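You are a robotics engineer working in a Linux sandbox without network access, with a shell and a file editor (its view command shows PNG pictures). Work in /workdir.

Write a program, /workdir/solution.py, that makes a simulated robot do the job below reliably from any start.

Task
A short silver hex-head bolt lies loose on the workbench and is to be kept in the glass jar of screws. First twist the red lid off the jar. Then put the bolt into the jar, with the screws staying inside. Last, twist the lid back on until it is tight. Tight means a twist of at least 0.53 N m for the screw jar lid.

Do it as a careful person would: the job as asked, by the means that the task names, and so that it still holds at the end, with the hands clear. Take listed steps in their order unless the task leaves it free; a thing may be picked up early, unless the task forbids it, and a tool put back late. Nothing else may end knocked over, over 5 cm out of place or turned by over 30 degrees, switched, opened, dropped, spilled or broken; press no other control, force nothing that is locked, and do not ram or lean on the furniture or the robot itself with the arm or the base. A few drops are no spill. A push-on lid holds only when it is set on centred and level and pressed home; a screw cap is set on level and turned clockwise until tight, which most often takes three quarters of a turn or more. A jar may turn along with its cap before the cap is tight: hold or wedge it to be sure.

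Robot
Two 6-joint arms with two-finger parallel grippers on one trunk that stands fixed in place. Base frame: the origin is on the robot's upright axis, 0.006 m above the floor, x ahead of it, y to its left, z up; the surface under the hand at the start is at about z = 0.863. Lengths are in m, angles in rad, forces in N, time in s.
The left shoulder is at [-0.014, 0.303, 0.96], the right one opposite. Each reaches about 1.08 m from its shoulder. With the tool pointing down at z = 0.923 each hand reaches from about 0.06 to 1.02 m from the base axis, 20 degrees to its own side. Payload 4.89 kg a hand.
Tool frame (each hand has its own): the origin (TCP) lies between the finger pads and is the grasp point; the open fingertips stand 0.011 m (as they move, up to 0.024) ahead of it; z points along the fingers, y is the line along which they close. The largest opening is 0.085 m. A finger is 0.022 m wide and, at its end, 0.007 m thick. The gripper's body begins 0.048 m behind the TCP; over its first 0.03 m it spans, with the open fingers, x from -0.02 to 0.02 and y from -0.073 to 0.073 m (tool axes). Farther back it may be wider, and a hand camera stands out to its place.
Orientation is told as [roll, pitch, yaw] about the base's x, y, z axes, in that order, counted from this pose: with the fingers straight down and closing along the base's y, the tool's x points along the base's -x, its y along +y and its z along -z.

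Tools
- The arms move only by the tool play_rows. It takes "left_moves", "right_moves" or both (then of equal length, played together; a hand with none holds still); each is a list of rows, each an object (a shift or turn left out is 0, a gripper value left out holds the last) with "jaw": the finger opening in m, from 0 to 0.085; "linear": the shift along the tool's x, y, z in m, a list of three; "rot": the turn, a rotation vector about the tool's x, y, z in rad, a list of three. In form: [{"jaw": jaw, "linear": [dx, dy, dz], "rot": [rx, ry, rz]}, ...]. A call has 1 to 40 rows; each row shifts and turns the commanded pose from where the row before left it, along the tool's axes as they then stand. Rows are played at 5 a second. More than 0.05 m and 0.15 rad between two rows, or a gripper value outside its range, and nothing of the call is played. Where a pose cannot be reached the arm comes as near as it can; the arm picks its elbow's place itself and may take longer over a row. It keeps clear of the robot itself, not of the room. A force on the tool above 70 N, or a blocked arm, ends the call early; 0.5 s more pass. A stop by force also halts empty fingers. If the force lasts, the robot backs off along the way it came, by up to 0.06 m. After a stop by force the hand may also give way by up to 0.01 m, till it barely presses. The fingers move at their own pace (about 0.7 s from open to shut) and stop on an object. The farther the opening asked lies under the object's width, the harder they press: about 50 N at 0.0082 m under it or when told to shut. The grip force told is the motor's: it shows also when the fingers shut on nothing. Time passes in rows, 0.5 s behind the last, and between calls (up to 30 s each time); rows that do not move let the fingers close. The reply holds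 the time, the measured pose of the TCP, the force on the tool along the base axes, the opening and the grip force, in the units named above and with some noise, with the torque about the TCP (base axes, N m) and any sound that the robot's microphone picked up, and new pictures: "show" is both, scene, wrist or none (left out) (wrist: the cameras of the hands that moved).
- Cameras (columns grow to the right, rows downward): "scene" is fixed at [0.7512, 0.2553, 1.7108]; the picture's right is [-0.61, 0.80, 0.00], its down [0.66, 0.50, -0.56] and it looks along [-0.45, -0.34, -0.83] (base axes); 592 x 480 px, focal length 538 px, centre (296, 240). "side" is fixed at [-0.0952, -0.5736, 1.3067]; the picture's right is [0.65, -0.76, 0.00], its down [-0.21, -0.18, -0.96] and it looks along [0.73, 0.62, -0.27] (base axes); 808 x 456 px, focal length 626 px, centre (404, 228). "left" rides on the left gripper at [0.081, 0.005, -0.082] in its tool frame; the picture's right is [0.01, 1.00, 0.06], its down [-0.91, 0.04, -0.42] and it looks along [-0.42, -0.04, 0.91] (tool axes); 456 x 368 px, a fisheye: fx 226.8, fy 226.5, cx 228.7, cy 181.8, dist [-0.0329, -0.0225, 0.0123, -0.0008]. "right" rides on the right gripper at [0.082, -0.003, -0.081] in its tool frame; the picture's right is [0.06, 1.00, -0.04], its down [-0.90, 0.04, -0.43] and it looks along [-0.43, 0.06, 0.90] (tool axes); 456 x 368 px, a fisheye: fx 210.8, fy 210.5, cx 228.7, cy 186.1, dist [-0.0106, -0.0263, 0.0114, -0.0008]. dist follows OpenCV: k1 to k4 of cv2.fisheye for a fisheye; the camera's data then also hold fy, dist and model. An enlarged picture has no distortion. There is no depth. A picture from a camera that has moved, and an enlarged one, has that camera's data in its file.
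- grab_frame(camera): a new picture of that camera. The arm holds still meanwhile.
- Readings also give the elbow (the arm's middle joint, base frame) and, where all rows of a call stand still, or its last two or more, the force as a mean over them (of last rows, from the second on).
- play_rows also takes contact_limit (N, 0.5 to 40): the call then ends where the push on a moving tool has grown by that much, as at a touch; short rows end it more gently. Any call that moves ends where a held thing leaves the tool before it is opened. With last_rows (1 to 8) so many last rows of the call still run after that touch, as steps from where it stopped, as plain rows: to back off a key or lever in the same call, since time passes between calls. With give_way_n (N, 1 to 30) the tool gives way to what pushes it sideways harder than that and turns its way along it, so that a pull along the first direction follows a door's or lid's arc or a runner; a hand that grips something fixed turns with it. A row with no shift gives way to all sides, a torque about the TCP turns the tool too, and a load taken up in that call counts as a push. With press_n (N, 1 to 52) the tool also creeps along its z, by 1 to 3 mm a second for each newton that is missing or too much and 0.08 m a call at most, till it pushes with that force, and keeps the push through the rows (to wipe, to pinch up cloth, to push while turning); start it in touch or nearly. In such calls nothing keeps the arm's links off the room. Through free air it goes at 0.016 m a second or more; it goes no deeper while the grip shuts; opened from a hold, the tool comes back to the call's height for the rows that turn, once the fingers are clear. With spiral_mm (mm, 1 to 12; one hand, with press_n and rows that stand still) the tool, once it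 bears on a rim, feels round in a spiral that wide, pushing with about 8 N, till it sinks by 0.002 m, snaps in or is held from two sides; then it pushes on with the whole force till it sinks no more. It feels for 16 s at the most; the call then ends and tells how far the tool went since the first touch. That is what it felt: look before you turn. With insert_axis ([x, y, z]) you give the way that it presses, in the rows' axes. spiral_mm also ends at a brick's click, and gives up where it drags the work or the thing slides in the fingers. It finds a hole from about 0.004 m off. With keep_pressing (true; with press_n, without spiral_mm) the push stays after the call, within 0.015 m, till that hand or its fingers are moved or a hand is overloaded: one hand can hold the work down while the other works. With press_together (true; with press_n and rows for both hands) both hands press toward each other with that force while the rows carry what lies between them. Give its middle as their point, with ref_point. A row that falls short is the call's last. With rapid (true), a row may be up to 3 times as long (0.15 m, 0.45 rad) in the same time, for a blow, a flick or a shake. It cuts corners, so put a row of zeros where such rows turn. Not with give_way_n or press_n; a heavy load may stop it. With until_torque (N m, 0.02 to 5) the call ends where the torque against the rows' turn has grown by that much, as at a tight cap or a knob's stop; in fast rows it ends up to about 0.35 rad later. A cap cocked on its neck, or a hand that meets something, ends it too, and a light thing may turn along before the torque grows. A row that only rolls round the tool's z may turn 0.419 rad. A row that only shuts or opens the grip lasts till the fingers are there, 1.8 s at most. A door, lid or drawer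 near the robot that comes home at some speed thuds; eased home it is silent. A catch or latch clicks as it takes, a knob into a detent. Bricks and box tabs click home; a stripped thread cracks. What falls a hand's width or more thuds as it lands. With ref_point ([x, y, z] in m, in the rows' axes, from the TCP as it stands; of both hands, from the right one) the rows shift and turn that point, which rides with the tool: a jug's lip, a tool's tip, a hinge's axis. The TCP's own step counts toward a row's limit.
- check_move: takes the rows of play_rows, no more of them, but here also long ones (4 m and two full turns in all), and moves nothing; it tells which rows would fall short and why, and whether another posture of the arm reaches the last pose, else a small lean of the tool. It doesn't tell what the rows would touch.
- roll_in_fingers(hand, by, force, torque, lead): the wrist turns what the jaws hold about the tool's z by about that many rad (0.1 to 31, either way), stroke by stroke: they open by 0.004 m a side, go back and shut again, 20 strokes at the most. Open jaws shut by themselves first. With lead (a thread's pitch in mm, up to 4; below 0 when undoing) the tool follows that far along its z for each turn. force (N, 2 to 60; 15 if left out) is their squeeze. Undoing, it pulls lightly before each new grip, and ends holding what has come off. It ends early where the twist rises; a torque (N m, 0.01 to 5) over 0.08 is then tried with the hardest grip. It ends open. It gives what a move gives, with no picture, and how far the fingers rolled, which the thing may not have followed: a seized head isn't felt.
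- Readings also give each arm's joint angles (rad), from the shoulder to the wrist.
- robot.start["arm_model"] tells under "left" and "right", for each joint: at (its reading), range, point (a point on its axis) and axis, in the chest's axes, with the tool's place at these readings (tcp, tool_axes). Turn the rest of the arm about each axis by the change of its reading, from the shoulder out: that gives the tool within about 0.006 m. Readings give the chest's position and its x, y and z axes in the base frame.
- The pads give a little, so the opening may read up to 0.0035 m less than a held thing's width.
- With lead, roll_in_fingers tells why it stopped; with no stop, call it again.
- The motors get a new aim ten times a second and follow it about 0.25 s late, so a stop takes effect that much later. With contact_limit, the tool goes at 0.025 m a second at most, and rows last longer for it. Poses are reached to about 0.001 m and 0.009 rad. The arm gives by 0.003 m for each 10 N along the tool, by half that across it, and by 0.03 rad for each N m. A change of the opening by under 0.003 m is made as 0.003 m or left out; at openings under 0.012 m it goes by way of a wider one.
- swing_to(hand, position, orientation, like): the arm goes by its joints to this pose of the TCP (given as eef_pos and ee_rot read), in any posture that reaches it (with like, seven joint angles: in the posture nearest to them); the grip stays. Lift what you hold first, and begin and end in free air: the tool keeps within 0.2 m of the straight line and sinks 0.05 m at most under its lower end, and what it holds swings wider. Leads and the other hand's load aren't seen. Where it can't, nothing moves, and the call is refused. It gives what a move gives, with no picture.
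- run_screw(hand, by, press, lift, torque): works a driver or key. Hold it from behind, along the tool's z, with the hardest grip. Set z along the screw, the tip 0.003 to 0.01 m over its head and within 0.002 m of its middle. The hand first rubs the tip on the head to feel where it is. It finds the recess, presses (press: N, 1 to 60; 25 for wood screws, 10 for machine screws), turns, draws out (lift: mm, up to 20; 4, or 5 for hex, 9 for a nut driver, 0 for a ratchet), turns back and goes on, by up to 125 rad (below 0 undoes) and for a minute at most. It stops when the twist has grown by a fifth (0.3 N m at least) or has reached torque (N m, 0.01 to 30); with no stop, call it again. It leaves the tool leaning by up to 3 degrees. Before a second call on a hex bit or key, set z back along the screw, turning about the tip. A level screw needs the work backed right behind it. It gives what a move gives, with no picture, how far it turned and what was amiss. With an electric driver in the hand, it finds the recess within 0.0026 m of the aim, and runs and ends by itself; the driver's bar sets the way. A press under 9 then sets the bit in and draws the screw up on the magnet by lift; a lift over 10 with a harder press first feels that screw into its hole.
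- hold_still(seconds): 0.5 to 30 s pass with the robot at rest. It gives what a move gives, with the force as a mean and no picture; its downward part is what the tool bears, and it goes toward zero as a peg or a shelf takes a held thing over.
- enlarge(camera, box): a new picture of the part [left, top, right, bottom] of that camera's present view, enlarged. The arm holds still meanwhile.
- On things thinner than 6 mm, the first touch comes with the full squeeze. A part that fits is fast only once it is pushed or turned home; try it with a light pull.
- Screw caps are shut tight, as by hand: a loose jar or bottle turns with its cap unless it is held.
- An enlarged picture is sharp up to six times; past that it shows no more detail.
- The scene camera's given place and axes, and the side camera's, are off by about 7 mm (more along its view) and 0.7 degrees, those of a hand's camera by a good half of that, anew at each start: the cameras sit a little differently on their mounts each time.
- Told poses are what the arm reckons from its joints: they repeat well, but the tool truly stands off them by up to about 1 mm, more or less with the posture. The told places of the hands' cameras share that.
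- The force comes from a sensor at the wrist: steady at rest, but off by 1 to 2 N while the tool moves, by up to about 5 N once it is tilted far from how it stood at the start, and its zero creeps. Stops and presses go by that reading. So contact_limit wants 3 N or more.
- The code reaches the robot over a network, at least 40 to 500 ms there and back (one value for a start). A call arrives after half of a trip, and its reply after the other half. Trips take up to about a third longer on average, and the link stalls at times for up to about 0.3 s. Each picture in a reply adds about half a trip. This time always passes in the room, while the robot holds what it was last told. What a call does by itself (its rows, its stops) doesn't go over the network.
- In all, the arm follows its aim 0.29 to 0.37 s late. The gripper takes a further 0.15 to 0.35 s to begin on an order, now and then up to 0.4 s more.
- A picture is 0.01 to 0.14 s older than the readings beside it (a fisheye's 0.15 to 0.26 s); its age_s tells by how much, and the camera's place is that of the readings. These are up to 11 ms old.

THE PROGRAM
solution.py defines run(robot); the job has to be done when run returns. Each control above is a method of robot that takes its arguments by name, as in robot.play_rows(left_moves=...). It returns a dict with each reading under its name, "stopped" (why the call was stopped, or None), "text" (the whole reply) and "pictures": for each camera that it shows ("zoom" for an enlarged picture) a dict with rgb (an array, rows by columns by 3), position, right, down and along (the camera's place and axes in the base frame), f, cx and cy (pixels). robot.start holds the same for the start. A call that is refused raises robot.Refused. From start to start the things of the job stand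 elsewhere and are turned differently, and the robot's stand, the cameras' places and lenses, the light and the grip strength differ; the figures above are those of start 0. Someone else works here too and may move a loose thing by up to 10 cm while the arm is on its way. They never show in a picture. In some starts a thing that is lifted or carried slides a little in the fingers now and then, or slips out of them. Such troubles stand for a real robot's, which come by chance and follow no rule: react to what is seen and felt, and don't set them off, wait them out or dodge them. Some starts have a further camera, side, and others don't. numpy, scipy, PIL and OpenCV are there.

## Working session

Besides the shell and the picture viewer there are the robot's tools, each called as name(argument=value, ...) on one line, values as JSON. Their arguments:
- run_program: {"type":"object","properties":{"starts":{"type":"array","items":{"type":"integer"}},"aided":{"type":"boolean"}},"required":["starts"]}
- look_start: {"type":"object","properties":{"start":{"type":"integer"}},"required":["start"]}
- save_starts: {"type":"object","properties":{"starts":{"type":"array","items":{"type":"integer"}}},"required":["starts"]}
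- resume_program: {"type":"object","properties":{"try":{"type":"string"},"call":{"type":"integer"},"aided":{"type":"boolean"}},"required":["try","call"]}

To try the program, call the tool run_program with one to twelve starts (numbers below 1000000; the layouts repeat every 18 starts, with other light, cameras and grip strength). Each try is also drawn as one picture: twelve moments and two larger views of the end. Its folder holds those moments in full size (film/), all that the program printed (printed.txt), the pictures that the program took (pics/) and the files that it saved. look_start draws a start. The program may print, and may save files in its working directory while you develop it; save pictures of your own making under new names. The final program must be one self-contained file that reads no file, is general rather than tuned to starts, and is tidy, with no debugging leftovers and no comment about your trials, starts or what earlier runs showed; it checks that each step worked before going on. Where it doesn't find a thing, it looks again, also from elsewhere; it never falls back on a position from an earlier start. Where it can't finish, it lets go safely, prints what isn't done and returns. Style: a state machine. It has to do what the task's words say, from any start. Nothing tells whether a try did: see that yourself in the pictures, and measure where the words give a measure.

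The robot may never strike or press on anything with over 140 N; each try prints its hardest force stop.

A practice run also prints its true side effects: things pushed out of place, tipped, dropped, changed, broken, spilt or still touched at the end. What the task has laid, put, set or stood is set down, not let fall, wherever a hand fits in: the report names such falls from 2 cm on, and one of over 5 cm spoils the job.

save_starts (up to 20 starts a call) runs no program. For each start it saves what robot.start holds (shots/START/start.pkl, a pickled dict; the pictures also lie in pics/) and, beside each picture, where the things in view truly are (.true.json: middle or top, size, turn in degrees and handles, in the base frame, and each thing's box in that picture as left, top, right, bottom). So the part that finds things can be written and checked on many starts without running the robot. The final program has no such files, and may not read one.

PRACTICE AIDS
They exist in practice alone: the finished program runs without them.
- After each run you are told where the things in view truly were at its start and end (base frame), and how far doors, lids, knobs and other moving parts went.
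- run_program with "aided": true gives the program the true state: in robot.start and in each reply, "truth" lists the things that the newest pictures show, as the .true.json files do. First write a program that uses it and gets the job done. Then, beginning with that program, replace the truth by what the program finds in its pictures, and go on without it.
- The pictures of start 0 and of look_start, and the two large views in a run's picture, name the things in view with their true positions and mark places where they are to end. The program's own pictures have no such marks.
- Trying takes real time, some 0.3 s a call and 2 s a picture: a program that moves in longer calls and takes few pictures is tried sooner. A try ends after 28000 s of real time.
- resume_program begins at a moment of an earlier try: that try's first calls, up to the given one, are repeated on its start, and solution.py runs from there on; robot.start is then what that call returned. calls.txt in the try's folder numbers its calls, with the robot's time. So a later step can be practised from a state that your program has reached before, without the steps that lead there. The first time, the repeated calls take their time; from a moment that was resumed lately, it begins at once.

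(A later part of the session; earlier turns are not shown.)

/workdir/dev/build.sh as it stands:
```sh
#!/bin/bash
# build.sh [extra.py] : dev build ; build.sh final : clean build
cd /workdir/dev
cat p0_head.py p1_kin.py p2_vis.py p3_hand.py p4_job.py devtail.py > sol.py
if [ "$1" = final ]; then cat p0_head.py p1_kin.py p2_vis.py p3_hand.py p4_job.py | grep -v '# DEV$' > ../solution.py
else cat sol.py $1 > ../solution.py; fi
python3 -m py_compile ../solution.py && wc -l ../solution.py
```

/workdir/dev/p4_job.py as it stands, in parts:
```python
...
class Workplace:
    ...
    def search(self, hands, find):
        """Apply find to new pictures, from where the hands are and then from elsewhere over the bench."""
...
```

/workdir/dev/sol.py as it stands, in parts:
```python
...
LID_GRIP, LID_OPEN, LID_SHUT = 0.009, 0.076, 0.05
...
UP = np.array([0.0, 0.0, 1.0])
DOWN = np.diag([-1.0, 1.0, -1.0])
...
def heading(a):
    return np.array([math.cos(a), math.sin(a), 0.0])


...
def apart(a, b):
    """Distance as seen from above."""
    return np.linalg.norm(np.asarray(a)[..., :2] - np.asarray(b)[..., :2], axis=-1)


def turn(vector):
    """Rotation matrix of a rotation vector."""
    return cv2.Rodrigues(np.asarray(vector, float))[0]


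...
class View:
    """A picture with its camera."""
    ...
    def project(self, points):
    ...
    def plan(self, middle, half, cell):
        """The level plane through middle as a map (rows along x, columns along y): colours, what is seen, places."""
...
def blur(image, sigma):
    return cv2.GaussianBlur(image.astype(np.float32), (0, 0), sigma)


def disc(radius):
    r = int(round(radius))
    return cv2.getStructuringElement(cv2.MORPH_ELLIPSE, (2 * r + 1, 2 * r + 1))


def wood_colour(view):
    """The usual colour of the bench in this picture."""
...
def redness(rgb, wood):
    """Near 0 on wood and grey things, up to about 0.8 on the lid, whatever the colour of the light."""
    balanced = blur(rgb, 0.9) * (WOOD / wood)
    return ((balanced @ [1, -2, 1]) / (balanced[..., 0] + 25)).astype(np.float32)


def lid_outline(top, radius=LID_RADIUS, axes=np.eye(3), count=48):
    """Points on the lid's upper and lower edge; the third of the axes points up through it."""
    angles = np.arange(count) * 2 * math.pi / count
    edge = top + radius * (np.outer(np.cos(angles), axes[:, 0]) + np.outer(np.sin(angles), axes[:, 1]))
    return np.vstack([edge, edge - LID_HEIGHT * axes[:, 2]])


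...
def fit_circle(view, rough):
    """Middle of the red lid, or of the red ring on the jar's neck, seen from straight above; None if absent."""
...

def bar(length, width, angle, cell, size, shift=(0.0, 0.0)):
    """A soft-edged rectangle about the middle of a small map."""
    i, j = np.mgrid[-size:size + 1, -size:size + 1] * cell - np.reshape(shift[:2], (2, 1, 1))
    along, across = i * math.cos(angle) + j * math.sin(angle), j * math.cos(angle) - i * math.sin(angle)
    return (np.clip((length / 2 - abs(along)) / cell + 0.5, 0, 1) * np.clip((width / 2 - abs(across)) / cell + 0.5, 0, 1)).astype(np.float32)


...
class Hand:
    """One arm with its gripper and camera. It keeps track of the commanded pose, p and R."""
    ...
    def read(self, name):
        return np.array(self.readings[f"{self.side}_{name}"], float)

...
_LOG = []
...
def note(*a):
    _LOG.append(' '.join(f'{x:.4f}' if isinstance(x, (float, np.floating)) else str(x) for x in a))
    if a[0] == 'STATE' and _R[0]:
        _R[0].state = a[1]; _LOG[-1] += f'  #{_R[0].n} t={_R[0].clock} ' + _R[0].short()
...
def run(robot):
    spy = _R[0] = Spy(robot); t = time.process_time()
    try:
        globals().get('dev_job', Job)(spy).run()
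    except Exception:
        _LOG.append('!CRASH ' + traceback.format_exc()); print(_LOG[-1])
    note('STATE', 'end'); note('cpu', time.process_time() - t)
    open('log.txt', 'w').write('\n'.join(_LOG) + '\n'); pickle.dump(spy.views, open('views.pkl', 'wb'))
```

View /workdir/pics/m.png

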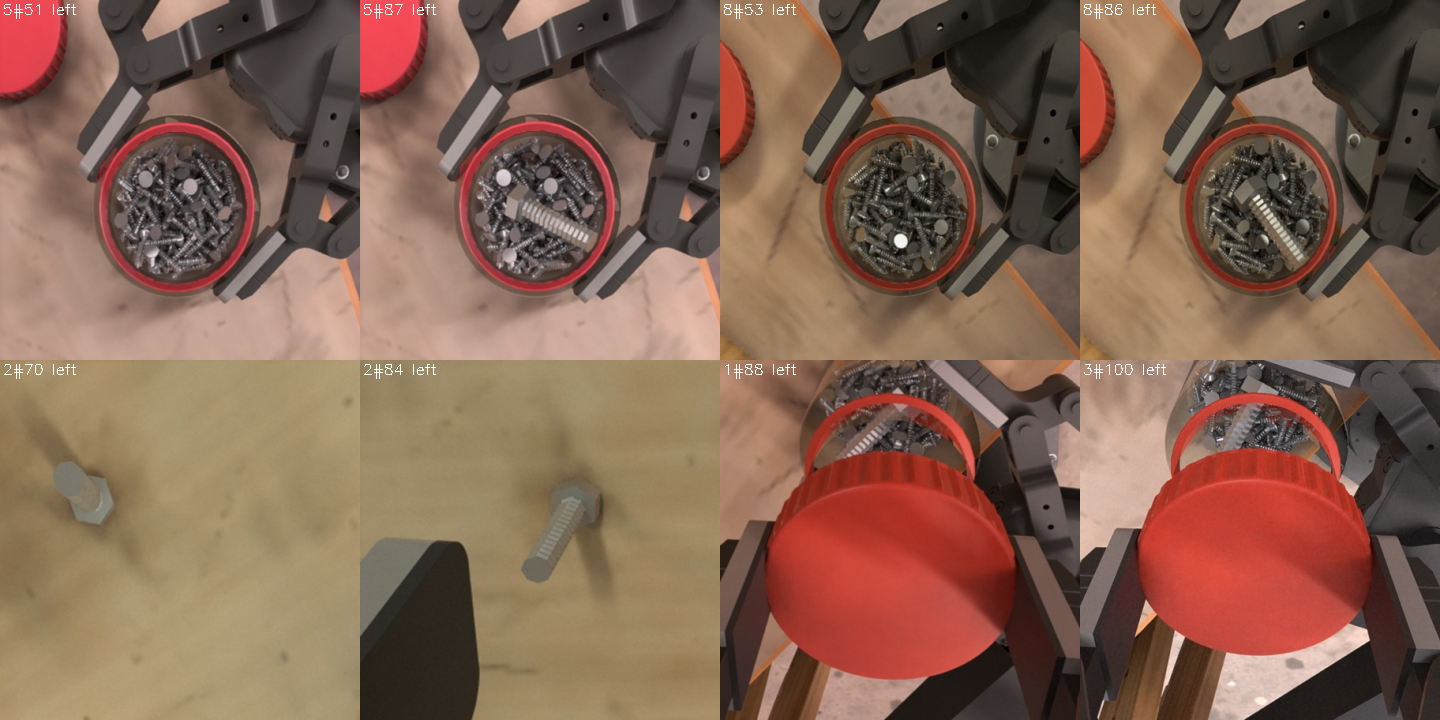

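```bash
cd /workdir && for s in 1 2 3 4 5 6 7 8 9 10 11 12; do echo -n "$s: "; grep -oE 'w0\.0(09[0-9]*|1|10[0-9]*) g[0-9.]+' runs/011_start$s/log.txt | sed 's/.* g//' | tr '\n' ' ' | cut -c1-110 | tr -d '\n'; echo -n ' | lid '; grep -oE 'w0\.0(6|60[0-9]*|61[0-9]*|59[0-9]*) g[0-9.]+' runs/011_start$s/log.txt | sed 's/.* g//; s/\..*//' | tr '\n' ' ' | cut -c1-80; echo; done | grep .; grep -h '^twist' runs/011*/log.txt | awk '{printf "%.2f/%.2f ", $2,$3}'; echo; grep -h '^seat\|^height\|^side\|^release' runs/011*/log.txt | sed -E 's/side \[[^]]*\]/side/; s/ +/ /g' | tr '\n' ';'; ./lg 11 7 v | sed -n '/STATE locate_bolt/,$p' | cut -c1-150
```

```text
1: 57.8 57.8 57.4 58.1 58.0 57.6 57.7 57.8 57.3  | lid 52 52 51 52 51 52 50 50 48 48 48 48 48 48 48 48 48 48 48 48 48 48 48 48 48 48 48
2: 86.1 86.5 87.2  | lid 81 82 75 76 76 76 76 76 
3: 50.5 50.6 51.1 50.8 50.4 50.5 50.5 50.9 50.9 50.5 51.2 50.6 50.9  | lid 47 47 46 47 46 46 47 48 48 48 48 48 48 47 48 48 47 47 48 48 48 
4: 87.2 87.5 87.5 87.9 87.7 87.6 87.6 88.0 87.5  | lid 82 81 82 81 81 81 80 80 81 80 80 80 81 80 80 80 87 88 87 87 87 87 87 87 87 88 87
5: 76.2 76.3 76.7 76.8 76.9 76.6 76.3 77.1 76.4 76.5 76.9 76.4  | lid 65 66 65 65 65 65 66 65 
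6: 81.6 81.5 82.2 81.3 81.6 81.8 81.4 81.7 82.0 81.7 81.6 81.5 81.6  | lid 75 75 75 74 75 75 80 80 79 79 80 79 80 78 79 79 79 79 79 78 79 
7:  | lid 39 39 39 39 39 39 39 
8: 61.6 62.0 61.8 61.6 61.9 61.2 61.7 61.8 61.9 61.7 62.2 62.0  | lid 57 58 57 57 58 57 57 59 59 59 59 59 59 59 59 59 59 58 58 59 59 59 
9: 43.2 42.9 42.4 42.8 42.7 43.0 42.3 43.1 42.3 42.6 42.2 43.2 42.1  | lid 38 38 38 38 38 38 38 40 40 40 39 40 40 40 40 40 40 38 38 38 38 38 38 38 39 38 38
10: 61.9 61.9 61.8 61.7 62.0 61.8 61.2 61.8 61.8  | lid 59 58 58 58 58 59 61 60 60 61 61 61 61 61 61 61 62 61 62 61 61 62 61 62 61 61 61
11: 88.8 37.1 88.8 89.0 88.8 88.3 89.0 88.6 88.5 88.2 88.3 88.7 88.8 88.7 88.3 88.6  | lid 82 82 82 28 82 82 82 82 82 82 82 82 83 83 83 82 82 82 82 82 82 83 82 82 82 83 83
12: 62.6 62.7 62.3 63.0 62.9 61.9 62.8 62.6 62.9 62.6 63.3 62.8 62.4  | lid 60 59 60 59 60 60 56 56 55 55 56 56 56 56 56 56 56 56 56 56 55 56 55 56 56 56 56
0.29/4.48 0.29/4.50 0.29/4.50 0.33/4.52 0.34/4.53 0.35/4.55 0.37/4.55 0.37/4.57 0.40/4.58 0.40/4.59 0.42/4.60 0.43/4.61 0.44/4.63 0.45/4.64 0.48/4.65 0.46/4.66 0.50/4.68 0.51/4.69 0.53/4.70 0.55/4.71 0.54/4.72 0.54/4.74 0.55/4.74 0.55/4.76 0.56/4.77 0.53/4.78 0.55/4.79 0.55/4.81 0.66/4.82 0.90/4.83 0.30/4.88 0.46/4.89 0.66/4.89 0.88/4.90 0.20/4.65 0.21/4.66 0.23/4.67 0.22/4.68 0.24/4.70 0.25/4.71 0.26/4.72 0.27/4.74 0.26/4.74 0.26/4.75 0.30/4.77 0.30/4.78 0.30/4.79 0.29/4.80 0.29/4.82 0.29/4.83 0.29/4.84 0.30/4.85 0.31/4.87 0.29/4.87 0.41/4.89 0.73/4.90 1.04/4.91 0.10/4.70 0.25/4.71 0.25/4.72 0.27/4.73 0.25/4.75 0.25/4.76 0.25/4.77 0.26/4.78 0.27/4.79 0.27/4.80 0.28/4.82 0.26/4.83 0.11/4.84 0.53/4.85 0.84/4.86 0.15/4.92 0.50/4.93 0.82/4.94 0.13/4.88 0.48/4.89 0.78/4.91 0.93/4.92 0.27/4.90 0.50/4.92 0.83/4.93 0.41/4.87 0.65/4.88 1.04/4.90 0.14/4.83 0.69/4.85 1.02/4.86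 
side [ 0.0002 -0.0004 0.0034];release 0.0880;seat True [ 0. 0. -0.0017];height 0.0973;side [-0.0002 0.0002 -0.0045];release 0.0880;seat True [0. 0. 0.0123];seat True [0. 0. 0.0026];height 0.1018;side [-0.0003 0.0001 -0.0052];release 0.0880;seat True [0. 0. 0.0027];height 0.1017;side [-0.0003 0.0018 -0.0068];release 0.0880;seat True [0. 0. 0.0022];height 0.1013;side [-0.0003 -0.0001 -0.0058];side [0.0001 0.0003 0.002 ];release 0.0880;seat True [0. 0. 0.0025];height 0.1017;side [ 0.0001 -0.0011 0.0022];release 0.0880;seat True [0. 0. 0.011];seat True [0. 0. 0.0022];height 0.1013;side [ 0.0001 -0.0005 0.0024];release 0.0880;side [ 0.0001 -0.0008 0.0011];release 0.0880;seat True [0. 0. 0.0022];height 0.1017;side [-0.0008 0.0006 -0.0154];side [-0.0001 -0.0006 -0.0022];release 0.0880;seat True [0. 0. 0.0019];height 0.1011;side [ 0.0003 -0.0013 0.0053];release 0.0880;seat True [0. 0. 0.0113];seat True [0. 0. 0.0019];height 0.1010;STATE locate_bolt  #52 t=103.9 J[.613,.096,.922]y21t0 bolt[.642,.176,.881]y143t0  lid[.535,.24,.881]y1t0
  .53 107.5 l n12 [.5634,.2207,.9985] q6 2.749 w.0769 g.1 f[-.1,-.1,.2] tz-.02 J[.613,.096,.922]y21t0 bolt[.642,.176,.881]y143t0  lid[.535,.24,.881]y1
  .54 108.7 l n3 [.5639,.2206,.9969] q6 2.74 w.0769 g.0 f[-.4,-.4,.3] tz-.01 J[.613,.096,.922]y21t0 bolt[.642,.176,.881]y143t0  lid[.535,.24,.881]y1t0
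boltfit .8722 .7597
measured fit_bolt [.6433 .1764 .8774 2.4749]
STATE take_bolt  #56 t=108.7 J[.613,.096,.922]y21t0 bolt[.642,.176,.881]y143t0  lid[.535,.24,.881]y1t0
  .57 114.3 l n21 [.3594,.3498,1.2016] q6 -.218 w.0769 g.1 f[.0,-.7,-.8] tz-.03 J[.613,.096,.922]y21t0 bolt[.642,.176,.881]y143t0  lid[.535,.24,.881]y
  .58 115.6 l n3 [.3593,.3498,1.2027] q6 -.218 w.0769 g.0 f[-.2,.1,-.8] tz-.03 J[.613,.096,.922]y21t0 bolt[.642,.176,.881]y143t0  lid[.535,.24,.881]y1
  .59 117.5 r n3 [.611,.0937,.9312] q6 .016 w.0851 g.0 f[-7.2,-3.2,.8] tz.0 J[.613,.096,.922]y21t0 bolt[.642,.176,.881]y143t0  lid[.535,.24,.881]y1t0
  .60 119.4 r n6 [.5479,.0679,.9314] q6 .017 w.0851 g.1 f[-6.9,-3.2,1.0] tz.02 J[.613,.096,.922]y21t0 bolt[.642,.176,.881]y143t0  lid[.535,.24,.881]y1
  .61 121.5 r n7 [.5476,.0674,1.1207] q6 .017 w.0851 g.0 f[-7.3,-3.6,1.2] tz.04 J[.613,.096,.922]y21t0 bolt[.642,.176,.881]y143t0  lid[.535,.24,.881]y
STATE end  #61 t=121.5 J[.613,.096,.922]y21t0 bolt[.642,.176,.881]y143t0  lid[.535,.24,.881]y1t0
cpu 3.7260
```

```bash
cd /workdir && cat > sm.py <<'E'
import sys,re,glob,ast,numpy as np
# one line per try: states, key numbers, oddities
AB=dict(survey='sv',measure_jar='mj',hold_jar='hj',unscrew='un',park_lid='pk',look_into_jar='lk',locate_bolt='lb',relay_bolt='RL',take_bolt='tb',insert_bolt='in',take_lid='tl',seat_lid='se',tighten='ti',finish='fi',end='',locate_lid='ll')
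for r in sys.argv[1:]:
  for d in sorted(glob.glob(f'/workdir/runs/{int(r):03d}_*'),key=lambda d:int(re.findall(r'start(\d+)',d)[0])):
    L=open(d+'/log.txt').read().split('\n')
    st=[AB.get(l.split()[1],l.split()[1].upper()) for l in L if l.startswith('STATE')]
    g=lambda k:[l.split(' ',1)[1] for l in L if l.startswith(k+' ')]
    tw=g('twist'); 
    # truth jumps while not in hand
    ev=[];prev={}
    for l in L:
        m=re.match(r'  \.(\d+) ',l)
        if not m: continue
        w=re.search(r' w([\d.]+) g([\d.]+)',l)
        for n,c,y,t in re.findall(r'(jar|bolt|lid)(\[[^]]*\])y(-?\d+)t(\d+)',l):
            c=np.array(ast.literal_eval(c))
            if n in prev and np.linalg.norm(c[:2]-prev[n][:2])>.012 and abs(c[2]-prev[n][2])<.002: ev.append(f'{n}MOVED{np.linalg.norm(c-prev[n]):.2f}@{m.group(1)}')
            prev[n]=c
    print(d.split('_')[-1][5:],' '.join(st),'tw',tw[-1][:4] if tw else None,'h',[x[:6] for x in g('height')],'add',[' '.join(y[:4] for y in x.split()) for x in g('added')],*ev,*[re.sub(r'stopped in row|; the commanded.*','',l.strip())[:110] for l in L if '!' in l[:4]], 't',re.findall(r't=([\d.]+)',[l for l in L if l.startswith('STATE end')][0])[0], open(d+'/printed.txt').read().strip()[:70].replace('Done: the bolt is in the jar and the lid is tight.','OK'))
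E
python3 sm.py 11
```

```text
1 sv mj hj un pk lk lb tb in lk tl se ti fi  tw 0.90 h ['0.0973'] add ['1.10 0.54'] t 282.6 OK
2 sv mj hj un pk lk lb tb in RECOVER lk lb lb lb lb lb lb lb lb  tw None h [] add ['0.18 0.05'] !EXTRA #62 {'heard': 'thud'}  6 (left hand): the held thing left the tool t 278.1 Stopped because the step 'locate bolt' keeps failing. Not done: puttin
3 sv mj hj un pk lk lb RL lb tb in lk tl se ti fi  tw 0.82 h ['0.1017'] add ['1.19 0.51'] t 250.7 OK
4 sv mj hj un pk lk lb tb in lk tl se pk lk tl se ti fi  tw 0.93 h ['0.1013'] add ['1.05 0.63'] t 271.1 OK
5 sv mj hj un pk lk lb RL lb tb in lk lb  tw None h [] add ['0.96 0.59'] t 247.6 Stopped because the bolt wasn't found again. Not done: putting the bol
6 sv mj hj un pk lk lb RL lb tb in lk tl se ti fi  tw 0.83 h ['0.1017'] add ['0.96 0.40'] t 281.3 OK
7 sv mj hj un pk lk lb tb  tw None h [] add [] t 121.5 Stopped because the left hand has no clear way. Not done: putting the 
8 sv mj hj un pk lk lb RL lb tb in lk tl se ti fi  tw 1.04 h ['0.1011'] add ['1.08 0.56'] t 304.6 OK
9 sv mj hj un pk lk lb RL lb tb in lk tl se pk lk tl se ti fi  tw 1.02 h ['0.1010'] add ['1.08 0.38'] jarMOVED0.03@32 lidMOVED0.03@32 jarMOVED0.03@148 boltMOVED0.03@148 lidMOVED0.03@148 t 326.0 OK
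10 sv mj hj un pk lk lb tb in lk tl se pk lk tl se ti fi  tw 0.88 h ['0.1018'] add ['0.99 0.41'] t 283.3 OK
11 sv mj hj un pk lk lb RL lb tb in RECOVER lk lb tb in lk tl se ti fi  tw 1.04 h ['0.1017'] add ['0.10 0.05', '1.01 0.47'] !EXTRA #74 {}  16 (left hand): the held thing left the tool t 395.5 OK
12 sv mj hj un pk lk lb RL lb tb in lk tl se ti fi  tw 0.84 h ['0.1013'] add ['1.04 0.46'] jarMOVED0.05@28 lidMOVED0.05@28 jarMOVED0.05@128 boltMOVED0.05@128 lidMOVED0.05@128 t 292.9 OK
```

```bash
cd /workdir && f(){ sed -E 's/bolt\[[^]]*\][^ ]*//; s/stopped in row ([0-9]+).*measured one/STOP\1/; s/ +/ /g'; }; ./lg 11 1 v | sed -n '/^calibrated/,/STATE hold/p' | head -6 | f; ./lg 11 1 v | sed -n '/STATE unscrew/,/STATE look_into/p' | tail -13 | f;  ./lg 11 1 v | sed -n '/STATE take_lid/,/STATE finish/p' | grep -v ^twist | awk 'NR<22 || NR%5==0' | f; echo; ./lg 11 4 v | sed -n '/STATE take_lid/,/STATE tighten/p' | f | grep -v STATE
```

```text
calibrated [ .4203 -.2474 -.0007 .0006] [ . -. -. . -. -.]
 .15 21.9 r n5 [.421,-.2476,1.0298] q6 2.028 w.0164 g.0 f[-.2,.0,.0] tz.02 J[.42,-.247,.925]y34t0 lid[.42,-.247,.97]y34t0
 .16 23.3 r n3 [.4198,-.248,1.0288] q6 2.028 w.0164 g.2 f[-.2,-.3,-.1] tz.0 J[.42,-.247,.925]y34t0 lid[.42,-.247,.97]y34t0
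 .17 28.0 r n40 [.4198,-.2479,1.0023] q6 2.019 w.0164 g.0 f[-.5,-.1,.9] tz.03 TOUCH20 J[.42,-.247,.925]y34t0 lid[.42,-.247,.97]y34t0
 .18 3.2 r n7 [.4199,-.2474,1.1024] q6 2.019 w.085 g.1 f[-.2,-.4,-.5] tz.01 J[.42,-.247,.925]y34t0 lid[.42,-.247,.97]y34t0
bench .8763
 .39 78.8 l n37 [.4199,-.2484,1.0174] q6 -2.937 w.0764 g.1 f[.5,-.3,.1] tz-.02 J[.42,-.248,.925]y34t0 lid[.42,-.248,.97]y34t0
 .40 8.2 l n3 [.4203,-.2476,1.0184] q6 -2.941 w.0764 g.1 f[-.2,-.3,-.2] tz.01 J[.42,-.248,.925]y34t0 lid[.42,-.248,.97]y34t0
 .41 82.6 l n8 [.4204,-.2475,.9869] q6 -2.941 w.0764 g.0 f[.2,.0,.3] tz.0 J[.42,-.248,.925]y34t0 lid[.42,-.248,.97]y34t0
 .42 84.7 l n3 [.4204,-.2476,.9873] q6 -2.941 w.0605 g52.0 f[.1,-.5,.8] tz.0 J[.42,-.247,.925]y34t0 lid[.42,-.247,.97]y34t0
 .43 87.5 l n10 [.42,-.2473,.9877] q6 -2.649 w.0605 g52.9 f[.3,-.1,2.5] tz-.34 J[.42,-.247,.925]y35t0 lid[.42,-.247,.97]y51t0
 .44 96.3 l n40 [.42,-.2474,.9916] q6 2.909 w.0605 g51.9 f[.4,-.5,-.4] tz.0 J[.42,-.248,.925]y34t0 lid[.42,-.247,.974]y9t0
 .45 98.4 l n6 [.42,-.2474,1.0134] q6 2.908 w.0605 g52.3 f[.3,-.3,-.7] tz-.02 J[.42,-.248,.925]y34t0 lid[.42,-.247,.996]y9t0
STATE park_lid #45 t=98.4 J[.42,-.248,.925]y34t0 lid[.42,-.247,.996]y9t0
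 .46 103.5 l n21 [.4557,-.1282,.9198] q6 1.271 w.0605 g51.7 f[.0,-.2,.2] tz-.01 J[.42,-.248,.925]y34t0 lid[.456,-.128,.903]y-76t0
 .47 107.4 l n21 [.456,-.1287,.9011] q6 1.271 w.0605 g52.1 f[.0,-.8,.9] tz.0 TOUCH16 J[.42,-.248,.925]y34t0 lid[.457,-.128,.884]y-76t0
 .48 109.3 l n3 [.456,-.1287,.9011] q6 1.271 w.0764 g.0 f[-.2,-.5,.4] tz.0 J[.42,-.248,.925]y34t0 lid[.456,-.128,.884]y-76t0
 .49 11.7 l n3 [.456,-.1285,.941] q6 1.271 w.0764 g.1 f[.1,-.8,-.6] tz-.01 J[.42,-.248,.925]y34t0 lid[.456,-.128,.884]y-76t0
STATE look_into_jar #49 t=11.7 J[.42,-.248,.925]y34t0 lid[.456,-.128,.884]y-76t0
STATE take_lid #74 t=156.3 J[.42,-.248,.925]y34t0 lid[.456,-.128,.884]y-76t0
 .75 159.0 l n6 [.508,-.0585,1.0119] q6 1.48 w.0156 g.0 f[-.2,-.8,-.1] tz.0 J[.42,-.247,.925]y34t0 lid[.456,-.128,.884]y-76t0
 .76 16.4 l n3 [.5075,-.0599,1.0108] q6 1.494 w.0156 g.1 f[.0,-.2,.1] tz.0 J[.42,-.248,.925]y34t0 lid[.456,-.128,.884]y-76t0
measured fit_circle [ .4565 -.1284 .8913]
 .79 163.4 l n7 [.4572,-.1288,.9248] q6 1.276 w.0764 g.0 f[-.1,.0,.3] tz.01 J[.42,-.248,.925]y34t0 lid[.456,-.128,.884]y-76t0
 .80 165.6 l n7 [.4572,-.1289,.8993] q6 1.276 w.0764 g.1 f[.0,-.2,.4] tz-.01 J[.42,-.248,.925]y34t0 lid[.456,-.128,.884]y-76t0
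 .81 167.7 l n3 [.4572,-.1288,.8996] q6 1.276 w.0605 g5.3 f[.2,-.3,1.2] tz-.02 J[.42,-.248,.925]y34t0 lid[.457,-.129,.884]y-76t0
 .84 169.5 l n2 [.457,-.1286,.9195] q6 1.276 w.0605 g5.2 f[.2,-.4,-.4] tz-.01 J[.42,-.248,.925]y34t0 lid[.457,-.129,.904]y-76t0
STATE seat_lid #84 t=169.5 J[.42,-.248,.925]y34t0 lid[.457,-.129,.904]y-76t0
 .85 174.0 l n18 [.4213,-.2486,1.0213] q6 2.993 w.0605 g48.2 f[.3,-.3,.1] tz-.01 J[.42,-.248,.925]y34t0 lid[.422,-.249,1.009]y17t0
 .86 175.4 l n3 [.4209,-.2475,1.0224] q6 3.0 w.0605 g48.8 f[.2,-.3,-.2] tz-.01 J[.42,-.248,.925]y34t0 lid[.421,-.248,1.01]y18t1
 .89 177.8 l n5 [.42,-.2481,1.005] q6 3.002 w.0605 g48.7 f[.1,-.4,.3] tz.01 J[.42,-.248,.925]y34t0 lid[.42,-.248,.992]y18t1
 .90 181.5 l n15 [.4196,-.2475,.9856] q6 3.002 w.0605 g48.2 f[-.2,.3,1.6] tz.0 TOUCH15 J[.42,-.248,.925]y35t0 lid[.42,-.248,.973]y18t0
seat True [ . . -.0017]
STATE tighten #90 t=181.5 J[.42,-.248,.925]y35t0 lid[.42,-.248,.973]y18t0
 .91 182.5 l n1 [.4199,-.2479,.9856] q6 3.002 w.0605 g48.6 f[-.7,1.8,1.9] tz.01 J[.42,-.248,.925]y35t0 lid[.42,-.248,.973]y18t0
 .92 191.3 l n40 [.4205,-.2479,.985] q6 1.998 w.0605 g48.5 f[-1.5,2.8,3.0] tz.05 J[.42,-.248,.925]y35t0 lid[.42,-.248,.973]y-40t0
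 .93 20.1 l n40 [.4204,-.2481,.9842] q6 1.0 w.0601 g48.6 f[.1,-.5,.1] tz.07 J[.42,-.248,.925]y35t0 lid[.42,-.248,.972]y-96t0
 .94 209.0 l n40 [.4205,-.2483,.9837] q6 .002 w.0601 g48.6 f[.2,-1.2,-3.1] tz.08 J[.42,-.248,.925]y35t0 lid[.42,-.248,.971]y-154t0
 .95 217.8 l n40 [.4204,-.2485,.9831] q6 -.998 w.0601 g48.6 f[-1.3,-.3,-3.0] tz.07 J[.421,-.248,.925]y35t0 lid[.421,-.248,.971]y149t0
 .96 223.5 l n40 [.4205,-.2484,.9828] q6 -1.419 w.0601 g48.3 f[-1.1,-.2,-1.1] tz.02 STOP18 J[.421,-.248,.925]y34t0 li
 .100 229.2 l n3 [.4204,-.2486,.9828] q6 -1.466 w.0601 g48.2 f[-.5,-.7,.1] tz.33 J[.421,-.248,.925]y34t0 lid[.421,-.248,.97]y122t0
 .105 236.3 l n3 [.4204,-.2486,.9827] q6 -1.524 w.0601 g48.5 f[-.6,-.1,-.1] tz.4 J[.421,-.248,.925]y34t0 lid[.421,-.248,.97]y119t0
 .110 243.4 l n3 [.4204,-.2486,.9827] q6 -1.587 w.0601 g48.3 f[-.5,-.2,.1] tz.45 J[.421,-.248,.925]y34t0 lid[.421,-.248,.97]y116t0
 .115 25.5 l n3 [.4204,-.2486,.9826] q6 -1.642 w.0601 g48.2 f[-.4,-.2,-.1] tz.53 J[.421,-.249,.925]y34t0 lid[.421,-.249,.97]y112t0
 .120 257.7 l n3 [.4204,-.2486,.9826] q6 -1.709 w.0601 g48.9 f[-.3,-.3,.3] tz.55 J[.421,-.249,.925]y34t0 lid[.421,-.249,.97]y109t0
 .125 264.8 l n3 [.4203,-.2487,.9826] q6 -1.763 w.0601 g48.3 f[-.7,-.7,.1] tz.66 J[.421,-.249,.925]y33t0 lid[.421,-.249,.97]y106t0
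STATE finish #128 t=269.7 J[.421,-.248,.925]y35t0 lid[.421,-.248,.97]y107t0

 .75 149.7 l n6 [.5621,-.1451,1.0014] q6 1.36 w.0153 g.0 f[.1,.1,-.1] tz.0 J[.486,-.072,.916]y-137t0 lid[.503,-.193,.875]y-176t0
measured fit_circle [ .5035 -.1921 .8818]
 .78 153.6 l n14 [.503,-.193,.9156] q6 2.857 w.0765 g.0 f[.0,.4,.2] tz.0 J[.486,-.072,.916]y-137t0 lid[.503,-.193,.875]y-176t0
 .79 154.9 l n3 [.5035,-.1921,.9157] q6 2.859 w.0765 g.1 f[-.3,.8,.3] tz.0 J[.486,-.072,.916]y-137t0 lid[.503,-.193,.875]y-176t0
 .80 157.0 l n7 [.5032,-.1919,.8905] q6 2.859 w.0765 g.1 f[-1.0,-.1,.4] tz.01 J[.486,-.072,.916]y-137t0 lid[.503,-.193,.875]y-176t0
 .81 159.2 l n3 [.5032,-.1919,.8907] q6 2.859 w.0612 g8.5 f[-.9,-.1,1.3] tz.02 J[.486,-.072,.916]y-137t0 lid[.502,-.193,.875]y-176t0
 .84 16.5 l n2 [.5033,-.1922,.9111] q6 2.859 w.0612 g8.8 f[-.8,.5,-.1] tz-.02 J[.486,-.072,.916]y-137t0 lid[.502,-.193,.895]y-176t0
 .85 163.5 l n11 [.4859,-.0708,1.0124] q6 2.918 w.0612 g81.3 f[.5,-.3,.2] tz.01 J[.486,-.072,.916]y-137t0 lid[.485,-.072,.997]y-166t0
 .86 164.8 l n3 [.4871,-.0719,1.013] q6 2.918 w.0612 g8.5 f[.2,-.1,-.2] tz.02 J[.486,-.072,.916]y-137t0 lid[.487,-.073,.997]y-166t0
 .89 166.8 l n5 [.4873,-.0719,.9967] q6 2.918 w.0612 g8.8 f[-.2,.6,.5] tz.03 J[.486,-.072,.916]y-137t0 lid[.487,-.073,.981]y-166t0
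 .90 169.0 l n15 [.4872,-.0719,.9887] q6 2.918 w.0612 g8.5 f[.0,.0,.9] tz.02 TOUCH8 J[.486,-.072,.916]y-137t0 lid[.487,-.073,.973]y-166t0
seat True [. . .011]
 .91 17.0 l n1 [.487,-.0718,1.0121] q6 2.918 w.0612 g81.0 f[-.2,.1,-.8] tz.0 J[.486,-.072,.916]y-137t0 lid[.487,-.073,.996]y-166t0
 .92 173.8 l n15 [.505,-.1926,.9111] q6 2.859 w.0612 g8.6 f[.1,.5,-.3] tz.02 J[.486,-.072,.916]y-137t0 lid[.504,-.193,.895]y-176t0
 .93 175.1 l n3 [.5041,-.192,.911] q6 2.859 w.0612 g8.6 f[-.2,-.1,.3] tz.01 J[.486,-.072,.916]y-137t0 lid[.503,-.193,.895]y-176t0
 .94 179.1 l n21 [.5041,-.1922,.8906] q6 2.859 w.0612 g8.8 f[.4,.7,1.2] tz.02 TOUCH17 J[.486,-.072,.916]y-137t0 lid[.503,-.193,.875]y-176t0
 .95 18.8 l n3 [.5041,-.1922,.8906] q6 2.859 w.0768 g.0 f[.1,.6,.8] tz.01 J[.486,-.072,.916]y-137t0 lid[.503,-.193,.875]y-176t0
 .96 182.2 l n3 [.5039,-.192,.9303] q6 2.859 w.0768 g.1 f[-.3,.6,.3] tz.0 J[.486,-.072,.916]y-137t0 lid[.503,-.193,.875]y-176t0
 .97 185.4 l n12 [.5356,-.0146,1.0716] q6 1.401 w.0768 g.1 f[.0,.0,-.1] tz.01 J[.486,-.072,.916]y-137t0 lid[.503,-.193,.875]y-176t0
measured fit_circle [ .4865 -.0713 .9518]
 .100 187.8 l n7 [.5695,-.1557,1.002] q6 1.194 w.0768 g.1 f[-.4,.9,.5] tz.01 J[.486,-.072,.916]y-137t0 lid[.503,-.193,.875]y-176t0
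measured fit_circle [ .5042 -.1926 .8818]
 .103 192.1 l n16 [.5037,-.1929,.9154] q6 2.855 w.0768 g.0 f[-.3,-.6,.1] tz.02 J[.486,-.072,.916]y-137t0 lid[.503,-.193,.875]y-176t0
 .104 194.2 l n7 [.5036,-.1928,.8901] q6 2.855 w.0768 g.1 f[.1,.3,.7] tz.03 J[.486,-.072,.916]y-137t0 lid[.503,-.193,.875]y-176t0
 .105 196.2 l n3 [.5036,-.1928,.8904] q6 2.855 w.0612 g87.1 f[-.1,.2,1.5] tz.03 J[.486,-.072,.916]y-137t0 lid[.503,-.193,.875]y-176t0
 .108 197.5 l n2 [.5035,-.1927,.91] q6 2.855 w.0612 g88.0 f[.0,-.2,-.2] tz.01 J[.486,-.072,.916]y-137t0 lid[.503,-.193,.894]y-176t0
 .109 20.5 l n11 [.4859,-.0713,1.0117] q6 2.916 w.0612 g87.4 f[.0,.5,.1] tz.02 J[.486,-.072,.916]y-137t0 lid[.485,-.072,.996]y-166t0
 .110 201.9 l n3 [.4864,-.0719,1.0127] q6 2.916 w.0612 g87.1 f[.3,.1,-.3] tz.01 J[.486,-.072,.916]y-137t0 lid[.486,-.073,.997]y-166t0
 .113 204.0 l n5 [.4869,-.0715,.9957] q6 2.915 w.0612 g87.5 f[-.3,-.2,1.0] tz.02 J[.486,-.072,.916]y-137t0 lid[.486,-.072,.98]y-166t0
 .114 207.4 l n15 [.4866,-.0714,.98] q6 2.915 w.0612 g87.6 f[-.6,.1,.4] tz.02 TOUCH14 J[.486,-.072,.916]y-137t0 lid[.486,-.072,.964]y-166t0
seat True [. . .0022]
```

```bash
cd /workdir && sed -i 's#s/0\\\././g#s/([^0-9])0\\./\\1./g#' lg && sed -n '88,92p' runs/011_start4/calls.txt | cut -c1-150 && cat > solution.py <<'E'
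import numpy as np
def run(robot):
    def show(tag,r):
        t={x['name']:x for x in r.get('truth') or []}
        s=' '.join(f"{n[-3:]}{t[n]['centre']}y{t[n]['yaw']:.0f}t{t[n]['tilt']}" for n in ('screw jar','screw jar lid') if n in t)
        print(tag,r['clock'],r['left_eef_pos'],r['left_joint angles'][6],r['left_force'],r['left_ft_torque'],r.get('heard',''),s,(r['stopped'] or '')[:200] if 'spiral' in tag else '')
    def rows(tag,rs,**k):
        r=robot.play_rows(left_moves=rs,**k)
        if tag: show(tag,r)
        return r
    Z={'linear':[0,0,0]}
    show('start',robot.start)
    r=rows('spiral',[Z]*3,press_n=6,spiral_mm=4); print(r['text'][-420:], [k for k in r if k not in robot.start])
    rows('still',[Z]*2)
    for off in ((0.003,0),(-0.002,0.003)):
        rows('up',[{'linear':[0,0,-0.007]}]*2+[{'linear':[*off,0]},Z])
        rows('touch',[{'linear':[0,0,0.0015]}]*12,contact_limit=3)
        r=rows('spiral',[Z]*3,press_n=6,spiral_mm=5)
    rows('open',[{'jaw':0.076},Z])
    rows('shut',[{'linear':[0,0,0.0]},{'jaw':0.05},Z])
    rows('',[{'linear':[0,0,0.001]}])
    for i in range(3):
        r=rows('turn',[{'rot':[0,0,0.05],'linear':[0,0,0.05*0.00064]}]*40,until_torque=0.2)
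        if r['stopped']: break
    for i in range(45):
        r=rows('',[{'rot':[0,0,0.02]},Z,Z])
        print(r['left_joint angles'][6],r['left_ft_torque'][2],r.get('heard',''),[round(x['yaw']) for x in r['truth'] if 'jar' in x['name']],end='; ')
        if r.get('heard'): break
E
```

```text
88 165.0 s enlarge
89 166.8 s play_rows
90 169.0 s play_rows
91 170.0 s play_rows
92 173.8 s play_rows
```

resume_program(try="011_start4", call=90, aided=true)

```text
start 4: the program ran to its end; ended at 278 s after 59 calls; force stops 0; side effects: screw jar is still touched; screw jar/cap is still touched; picture: runs/012_start4/film.png
truly, at the start (base frame, m): screw jar middle [0.486, -0.072, 0.916], turned -137.0 degrees; short hex bolt middle [0.624, 0.118, 0.875], turned 141.0 degrees; screw jar lid middle [0.486, -0.072, 0.961], turned -137.0 degrees; cordless screwdriver bit middle [0.729, -0.411, 1.032], turned to -0.0 degrees (shut 0.0, open 360.0); pine block middle [0.651, -0.237, 0.887], turned -7.0 degrees; cork sanding block middle [0.608, -0.336, 0.883], turned 8.0 degrees; oak block middle [0.655, -0.147, 0.887], turned 0.0 degrees; beech block middle [0.658, -0.057, 0.887], turned 2.0 degrees; wooden smoothing plane middle [0.661, -0.538, 0.922], turned 93.0 degrees
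truly, at the end (base frame, m): screw jar middle [0.486, -0.073, 0.916], turned -174.0 degrees; short hex bolt middle [0.485, -0.064, 0.901], turned 83.0 degrees; screw jar lid middle [0.486, -0.073, 0.961], turned -111.0 degrees; beech block middle [0.658, -0.057, 0.887], turned 2.0 degrees; oak block middle [0.655, -0.147, 0.887], turned 0.0 degrees; pine block middle [0.651, -0.237, 0.887], turned -7.0 degrees; joiner mallet middle [0.806, 0.029, 0.895], turned 173.0 degrees; joiner bench bit drawer middle [0.636, -0.019, 0.681], slid to 0.0 (shut 0.0, open 0.336); cork sanding block middle [0.608, -0.336, 0.883], turned 8.0 degrees; cross-pein hammer middle [0.817, 0.172, 0.879], turned -179.0 degrees; cordless screwdriver bit middle [0.729, -0.411, 1.032], turned to -0.0 degrees (shut 0.0, open 360.0); wide bench chisel middle [0.87, -0.144, 0.88], turned 1.0 degrees; steel nail middle [0.69, 0.307, 0.93], slid to 0.0 (shut 0.0, open 0.021); medium bench chisel middle [0.868, -0.195, 0.88], turned -2.0 degrees
truly, parts that move: cordless screwdriver bit turns from 0 (shut) to 360 (open) degrees: -0 at the start, -0 to -0 on the way, -0 at the end; steel nail slides from 0 (shut) to 21 (open) mm: 0 at the start, 0 to 0 on the way, 0 at the end; copper nail slides from 0 (shut) to 21 (open) mm: 0 at the start, 0 to 0 on the way, 0 at the end; joiner bench bit drawer slides from 0 (shut) to 336 (open) mm: 0 at the start, 0 to 0 on the way, 0 at the end; joiner bench fixings drawer slides from 0 (shut) to 336 (open) mm: 0 at the start, 0 to 0 on the way, 0 at the end; joiner bench marking drawer slides from 0 (shut) to 336 (open) mm: 0 at the start, 0 to 0 on the way, 0 at the end; walnut peg slides from 0 (shut) to 21 (open) mm: 0 at the start, 0 to 0 on the way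, 0 at the end
 pose is now the measured one
up 184.2 [0.483, -0.0714, 0.9942] 2.916 [0.5, 0.6, 0.2] [-0.07, 0.07, -0.01]  jar[0.486, -0.072, 0.916]y-140t0 lid[0.482, -0.072, 0.978]y-166t0 
touch 186.1 [0.483, -0.0713, 0.9885] 2.916 [-0.7, -0.2, 0.8] [0.04, -0.1, 0.02]  jar[0.486, -0.072, 0.916]y-140t0 lid[0.482, -0.072, 0.973]y-166t0 
spiral 192.2 [0.4864, -0.071, 0.9801] 2.913 [-0.2, 0.1, 0.6] [-0.02, -0.03, 0.0]  jar[0.486, -0.072, 0.916]y-141t0 lid[0.486, -0.072, 0.964]y-166t0 stopped in row 3 (left hand): it sank and bears again, or is held from two sides; the commanded pose is now the measured one
open 193.9 [0.4864, -0.071, 0.9801] 2.913 [-0.5, 0.1, -0.3] [-0.01, -0.06, 0.01]  jar[0.486, -0.072, 0.916]y-141t0 lid[0.486, -0.072, 0.964]y-166t0 
shut 195.8 [0.4863, -0.071, 0.9804] 2.913 [-0.1, 0.1, 0.3] [0.02, -0.04, 0.01]  jar[0.486, -0.072, 0.916]y-141t0 lid[0.486, -0.072, 0.964]y-166t0 
turn 205.5 [0.4867, -0.0715, 0.9789] 0.922 [0.2, -0.6, 0.4] [0.08, 0.03, 0.01]  jar[0.486, -0.072, 0.916]y-141t0 lid[0.486, -0.072, 0.963]y80t0 
turn 214.2 [0.4862, -0.0716, 0.9779] -1.073 [-1.1, -1.4, 0.1] [0.03, -0.31, 0.0]  jar[0.485, -0.072, 0.916]y-141t0 lid[0.486, -0.072, 0.962]y-35t0 
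turn 218.3 [0.4868, -0.0722, 0.9773] -1.824 [-0.2, -0.1, 0.5] [-0.02, 0.03, 0.11]  jar[0.486, -0.072, 0.916]y-142t0 lid[0.486, -0.072, 0.961]y-78t0 
-1.834 0.39  [-142, -78]; -1.843 0.56  [-142, -79]; -1.854 0.82  [-143, -79]; -1.864 1.13  [-143, -80]; -1.88 1.43  [-144, -81]; -1.892 1.68  [-145, -81]; -1.904 1.87  [-145, -82]; -1.918 2.14  [-146, -83]; -1.93 2.42  [-147, -83]; -1.941 2.71  [-147, -84]; -1.946 3.2  [-147, -84]; -1.951 3.64  [-147, -85]; -1.969 3.65  [-148, -85]; -1.988 3.8  [-148, -86]; -2.007 3.77  [-148, -86]; -2.028 3.75  [-148, -86]; -2.054 3.62  [-148, -86]; -2.072 3.54  [-148, -86]; -2.119 2.85  [-149, -86]; -2.136 2.84  [-149, -86]; -2.154 2.94  [-149, -86]; -2.166 3.1  [-149, -86]; -2.187 3.23  [-148, -86]; -2.197 3.38  [-149, -86]; -2.21 3.61  [-148, -86]; -2.222 3.92  [-148, -86]; -2.236 4.13  [-148, -86]; -2.276 3.57  [-151, -88]; -2.3 3.55  [-152, -89]; -2.327 3.28  [-154, -91]; -2.346 3.2  [-155, -92]; -2.375 2.98  [-156, -93]; -2.4 2.84  [-158, -95]; -2.426 2.71  [-159, -96]; -2.449 2.54  [-161, -97]; -2.477 2.27  [-162, -99]; -2.505 2.05  [-164, -101]; -2.531 1.8  [-166, -102]; -2.559 1.63  [-167, -104]; -2.592 1.19  [-169, -106]; -2.615 0.9  [-171, -107]; -2.642 0.83  [-172, -109]; -2.658 0.91  [-173, -109]; -2.669 1.13  [-173, -110]; -2.681 1.37  [-174, -111];
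```

```bash
cd /workdir && head -12 runs/012_start4/printed.txt | cut -c1-700
```

```text
start 169.0 [0.4874, -0.0719, 0.9888] 2.918 [0.0, 0.0, 0.9] [0.01, 0.01, 0.02]  jar[0.486, -0.072, 0.916]y-137t0 lid[0.487, -0.073, 0.973]y-166t0 
spiral 173.5 [0.4866, -0.071, 0.98] 2.915 [0.4, 0.8, 1.0] [-0.09, 0.07, 0.0]  jar[0.486, -0.072, 0.916]y-137t0 lid[0.486, -0.072, 0.964]y-166t0 stopped in row 3 (left hand): it sank and bears again, or is held from two sides; the commanded pose is now the measured one
, 2.368, 0.979, -1.642, 0.003]
right_elbow: [0.1429, -0.37, 1.374]
left joints allow a turn about the tool's z of: [5.934, 0.0]
the left tool went since the first touch: [-0.0007, 0.0011, -0.0086]
chest position: [-0.0, -0.0, 0.96]
chest axes: [[1.0, 0.0, 0.0], [0.0, 1.0, 0.0], [0.0, 0.0, 1.0]]
stopped in row 3 (left hand): it sank and bears again, or is held from two sides; the commanded pose is now the measured one ['left_mean force', 'right_mean force', 'the left tool went since the first touch', 'stopped in row 3 (left hand)']
still 174.6 [0.4865, -0.071, 0.98] 2.915 [0.5, 0.7, 0.1] [-0.1, 0.07, 0.01]  jar[0.486, -0.072, 0.916]y-137t0 lid[0.486, -0.072, 0.964]y-166t0 
up 176.1 [0.4883, -0.0728, 0.9942] 2.916 [-0.9, 0.2, -0.4] [-0.02, -0.1, -0.01]  jar[0.486, -0.072, 0.916]y-137t0 lid[0.488, -0.074, 0.978]y-166t0 
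touch 178.0 [0.4879, -0.0731, 0.9885] 2.916 [0.0, -0.2, 1.3] [0.06, 0.03, 0.01]  jar[0.486, -0.072, 0.916]y-137t0 lid[0.488, -0.074, 0.973]y-166t0 
```

```bash
cd /workdir/dev && python3 - <<'E'
s=open('p2_vis.py').read()
s=s.replace('''def bar(length, width,''','''def lid_in_fingers(view, p, R):
    """The middle of the gripped lid's top in the tool's axes and its tilt about the tool's y, by its outline."""
    red = redness(view.rgb, wood_colour(view))
    pixel = 1 / (view.focal[0] / np.linalg.norm(view.position - p))
    mask = cv2.morphologyEx(np.uint8(red > 0.4 * np.percentile(red, 90)), cv2.MORPH_OPEN, disc(0.005 / pixel))
    contours = cv2.findContours(mask, cv2.RETR_EXTERNAL, cv2.CHAIN_APPROX_NONE)[0]
    if not contours:
        return None
    ways = np.array([heading(a)[:2] for a in np.arange(72) * math.pi / 36]).T
    extent = np.max(max(contours, key=cv2.contourArea)[:, 0] @ ways, axis=0)

    def misses(v):
        outline = lid_outline(p + R @ v[:3], axes=R @ turn([0, v[3], 0]) @ DOWN, count=120)
        return (np.max(view.project(outline) @ ways, axis=0) - extent) * pixel

    fit = least_squares(misses, [0, 0, LID_GRIP, 0], loss="soft_l1", f_scale=0.0003, x_scale=[0.001, 0.001, 0.001, 0.03])
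    note('inhand', fit.x, np.std(fit.fun) * 1000)  # DEV
    return fit.x if np.std(fit.fun) < 0.001 else None


def bar(length, width,''')
open('p2_vis.py','w').write(s)
E
./build.sh; cat > lv.py <<'E'
import pickle,glob,re,cv2,numpy as np,sol
from sol import *
def views(pat):
    for d in sorted(glob.glob(f'/workdir/runs/{pat}/views.pkl')):
        V=[]
        for n,st,cam,c,data,t in pickle.load(open(d,'rb')):
            V.append((n,st,c,(lambda data=data,cam=cam: View(cam,{**data,'rgb':cv2.imdecode(data['rgb'],1)})),t))
        yield d.split('/')[-2],V,open(d.replace('views.pkl','log.txt')).read().split('\n')
E
cat > t7.py <<'E'
from lv import *
import ast
for name,V,L in views('01[01]_*'):
    s=int(name.split('start')[1]); S=pickle.load(open(f'/workdir/shots/{s}/start.pkl','rb')); h=Hand(None,S,'left')
    A0=np.array([S['pictures']['left'][k] for k in ('right','down','along')]); C=A0@h.R
    out=[];prev=None
    for i,(n,st,c,mk,t) in enumerate(V):
        if c=='zoom' and (st=='seat_lid' or (st=='take_lid' and V[i+1][1]=='seat_lid')):
            f=V[i-1][3](); R=f.axes.T@C; p=f.position-R@h.camera
            x=lid_in_fingers(mk(),p,R); lid=np.array(t['screw jar lid']['centre'])
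            tr=R.T@(lid-p)
            if st=='take_lid': ref,reft=x,tr
            else: print(name,(ref*1000).round(1),'d',((x-ref)*1000).round(1),'true',((tr-reft)*1000).round(1),t['screw jar lid']['tilt'],sol._LOG[-1][-6:])
E
python3 t7.py
cat > t8.py <<'E'
from lv import *
ims=[]
for name,V,L in views('01[01]_*'):
    Z=[(mk(),t) for n,st,c,mk,t in V if st=='look_into_jar' and c=='zoom']
    res=[]
    for v,t in Z:
        j=np.array(t['screw jar']['centre']); ring=fit_circle(v,j+UP*(0.085-0.049))
        cell=.0004
        light=np.log(v.plan(ring-UP*0.048,.034,cell)[0].mean(-1)+12)
        inside=np.hypot(*np.indices(light.shape)-len(light)//2)*cell<.029
        e=cv2.erode(blur(light,1.5),disc(.002/cell)); e=(e-np.median(e[inside]))*inside
        bars=[bar(.034,.004,a,cell,48) for a in np.arange(24)*np.pi/24]
        m=max(cv2.filter2D(np.float32(np.minimum(e,.5)),-1,b/b.sum()).max() for b in bars)
        isin=apart(t['short hex bolt']['centre'],j)<.03
        res.append(f"{'IN' if isin else 'no'} {m:.2f}")
        if len(res)<=2: ims.append(np.clip(e*200+80,0,255))
    print(name,res)
ims=ims[:24]
cv2.imwrite('/workdir/pics/m.png',np.vstack([np.hstack(ims[i:i+8]) for i in range(0,24,8)]))
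E
python3 t8.py
```

```text
1299 ../solution.py
010_start0 [-1.4 -0.9  4.8 42.8] d [ 1.3  0.6 -1.4 13.1] true [ 0.7 -0.6  0.1] 0 0.5365
010_start0 ['no 0.39', 'IN 0.50']
011_start1 ['no 0.29', 'IN 0.50']
011_start10 ['no 0.31', 'IN 0.50', 'IN 0.50']
011_start11 ['no 0.35', 'no 0.34', 'IN 0.48']
011_start12 ['no 0.36', 'IN 0.50']
011_start2 ['no 0.26', 'no 0.26']
011_start3 ['no 0.36', 'IN 0.50']
011_start4 ['no 0.36', 'IN 0.50', 'IN 0.50']
011_start5 ['no 0.28', 'IN 0.50']
011_start6 ['no 0.34', 'IN 0.50']
011_start7 ['no 0.39']
011_start8 ['no 0.28', 'IN 0.50']
011_start9 ['no 0.33', 'IN 0.49', 'IN 0.49']Traceback (most recent call last):
  File "/workdir/dev/t7.py", line 13, in <module>
    else: print(name,(ref*1000).round(1),'d',((x-ref)*1000).round(1),'true',((tr-reft)*1000).round(1),t['screw jar lid']['tilt'],sol._LOG[-1][-6:])
                      ~~~^~~~~
TypeError: unsupported operand type(s) for *: 'NoneType' and 'int'
[ WARN:0@3.261] global loadsave.cpp:1063 imwrite_ Unsupported depth image for selected encoder is fallbacked to CV_8U.
```

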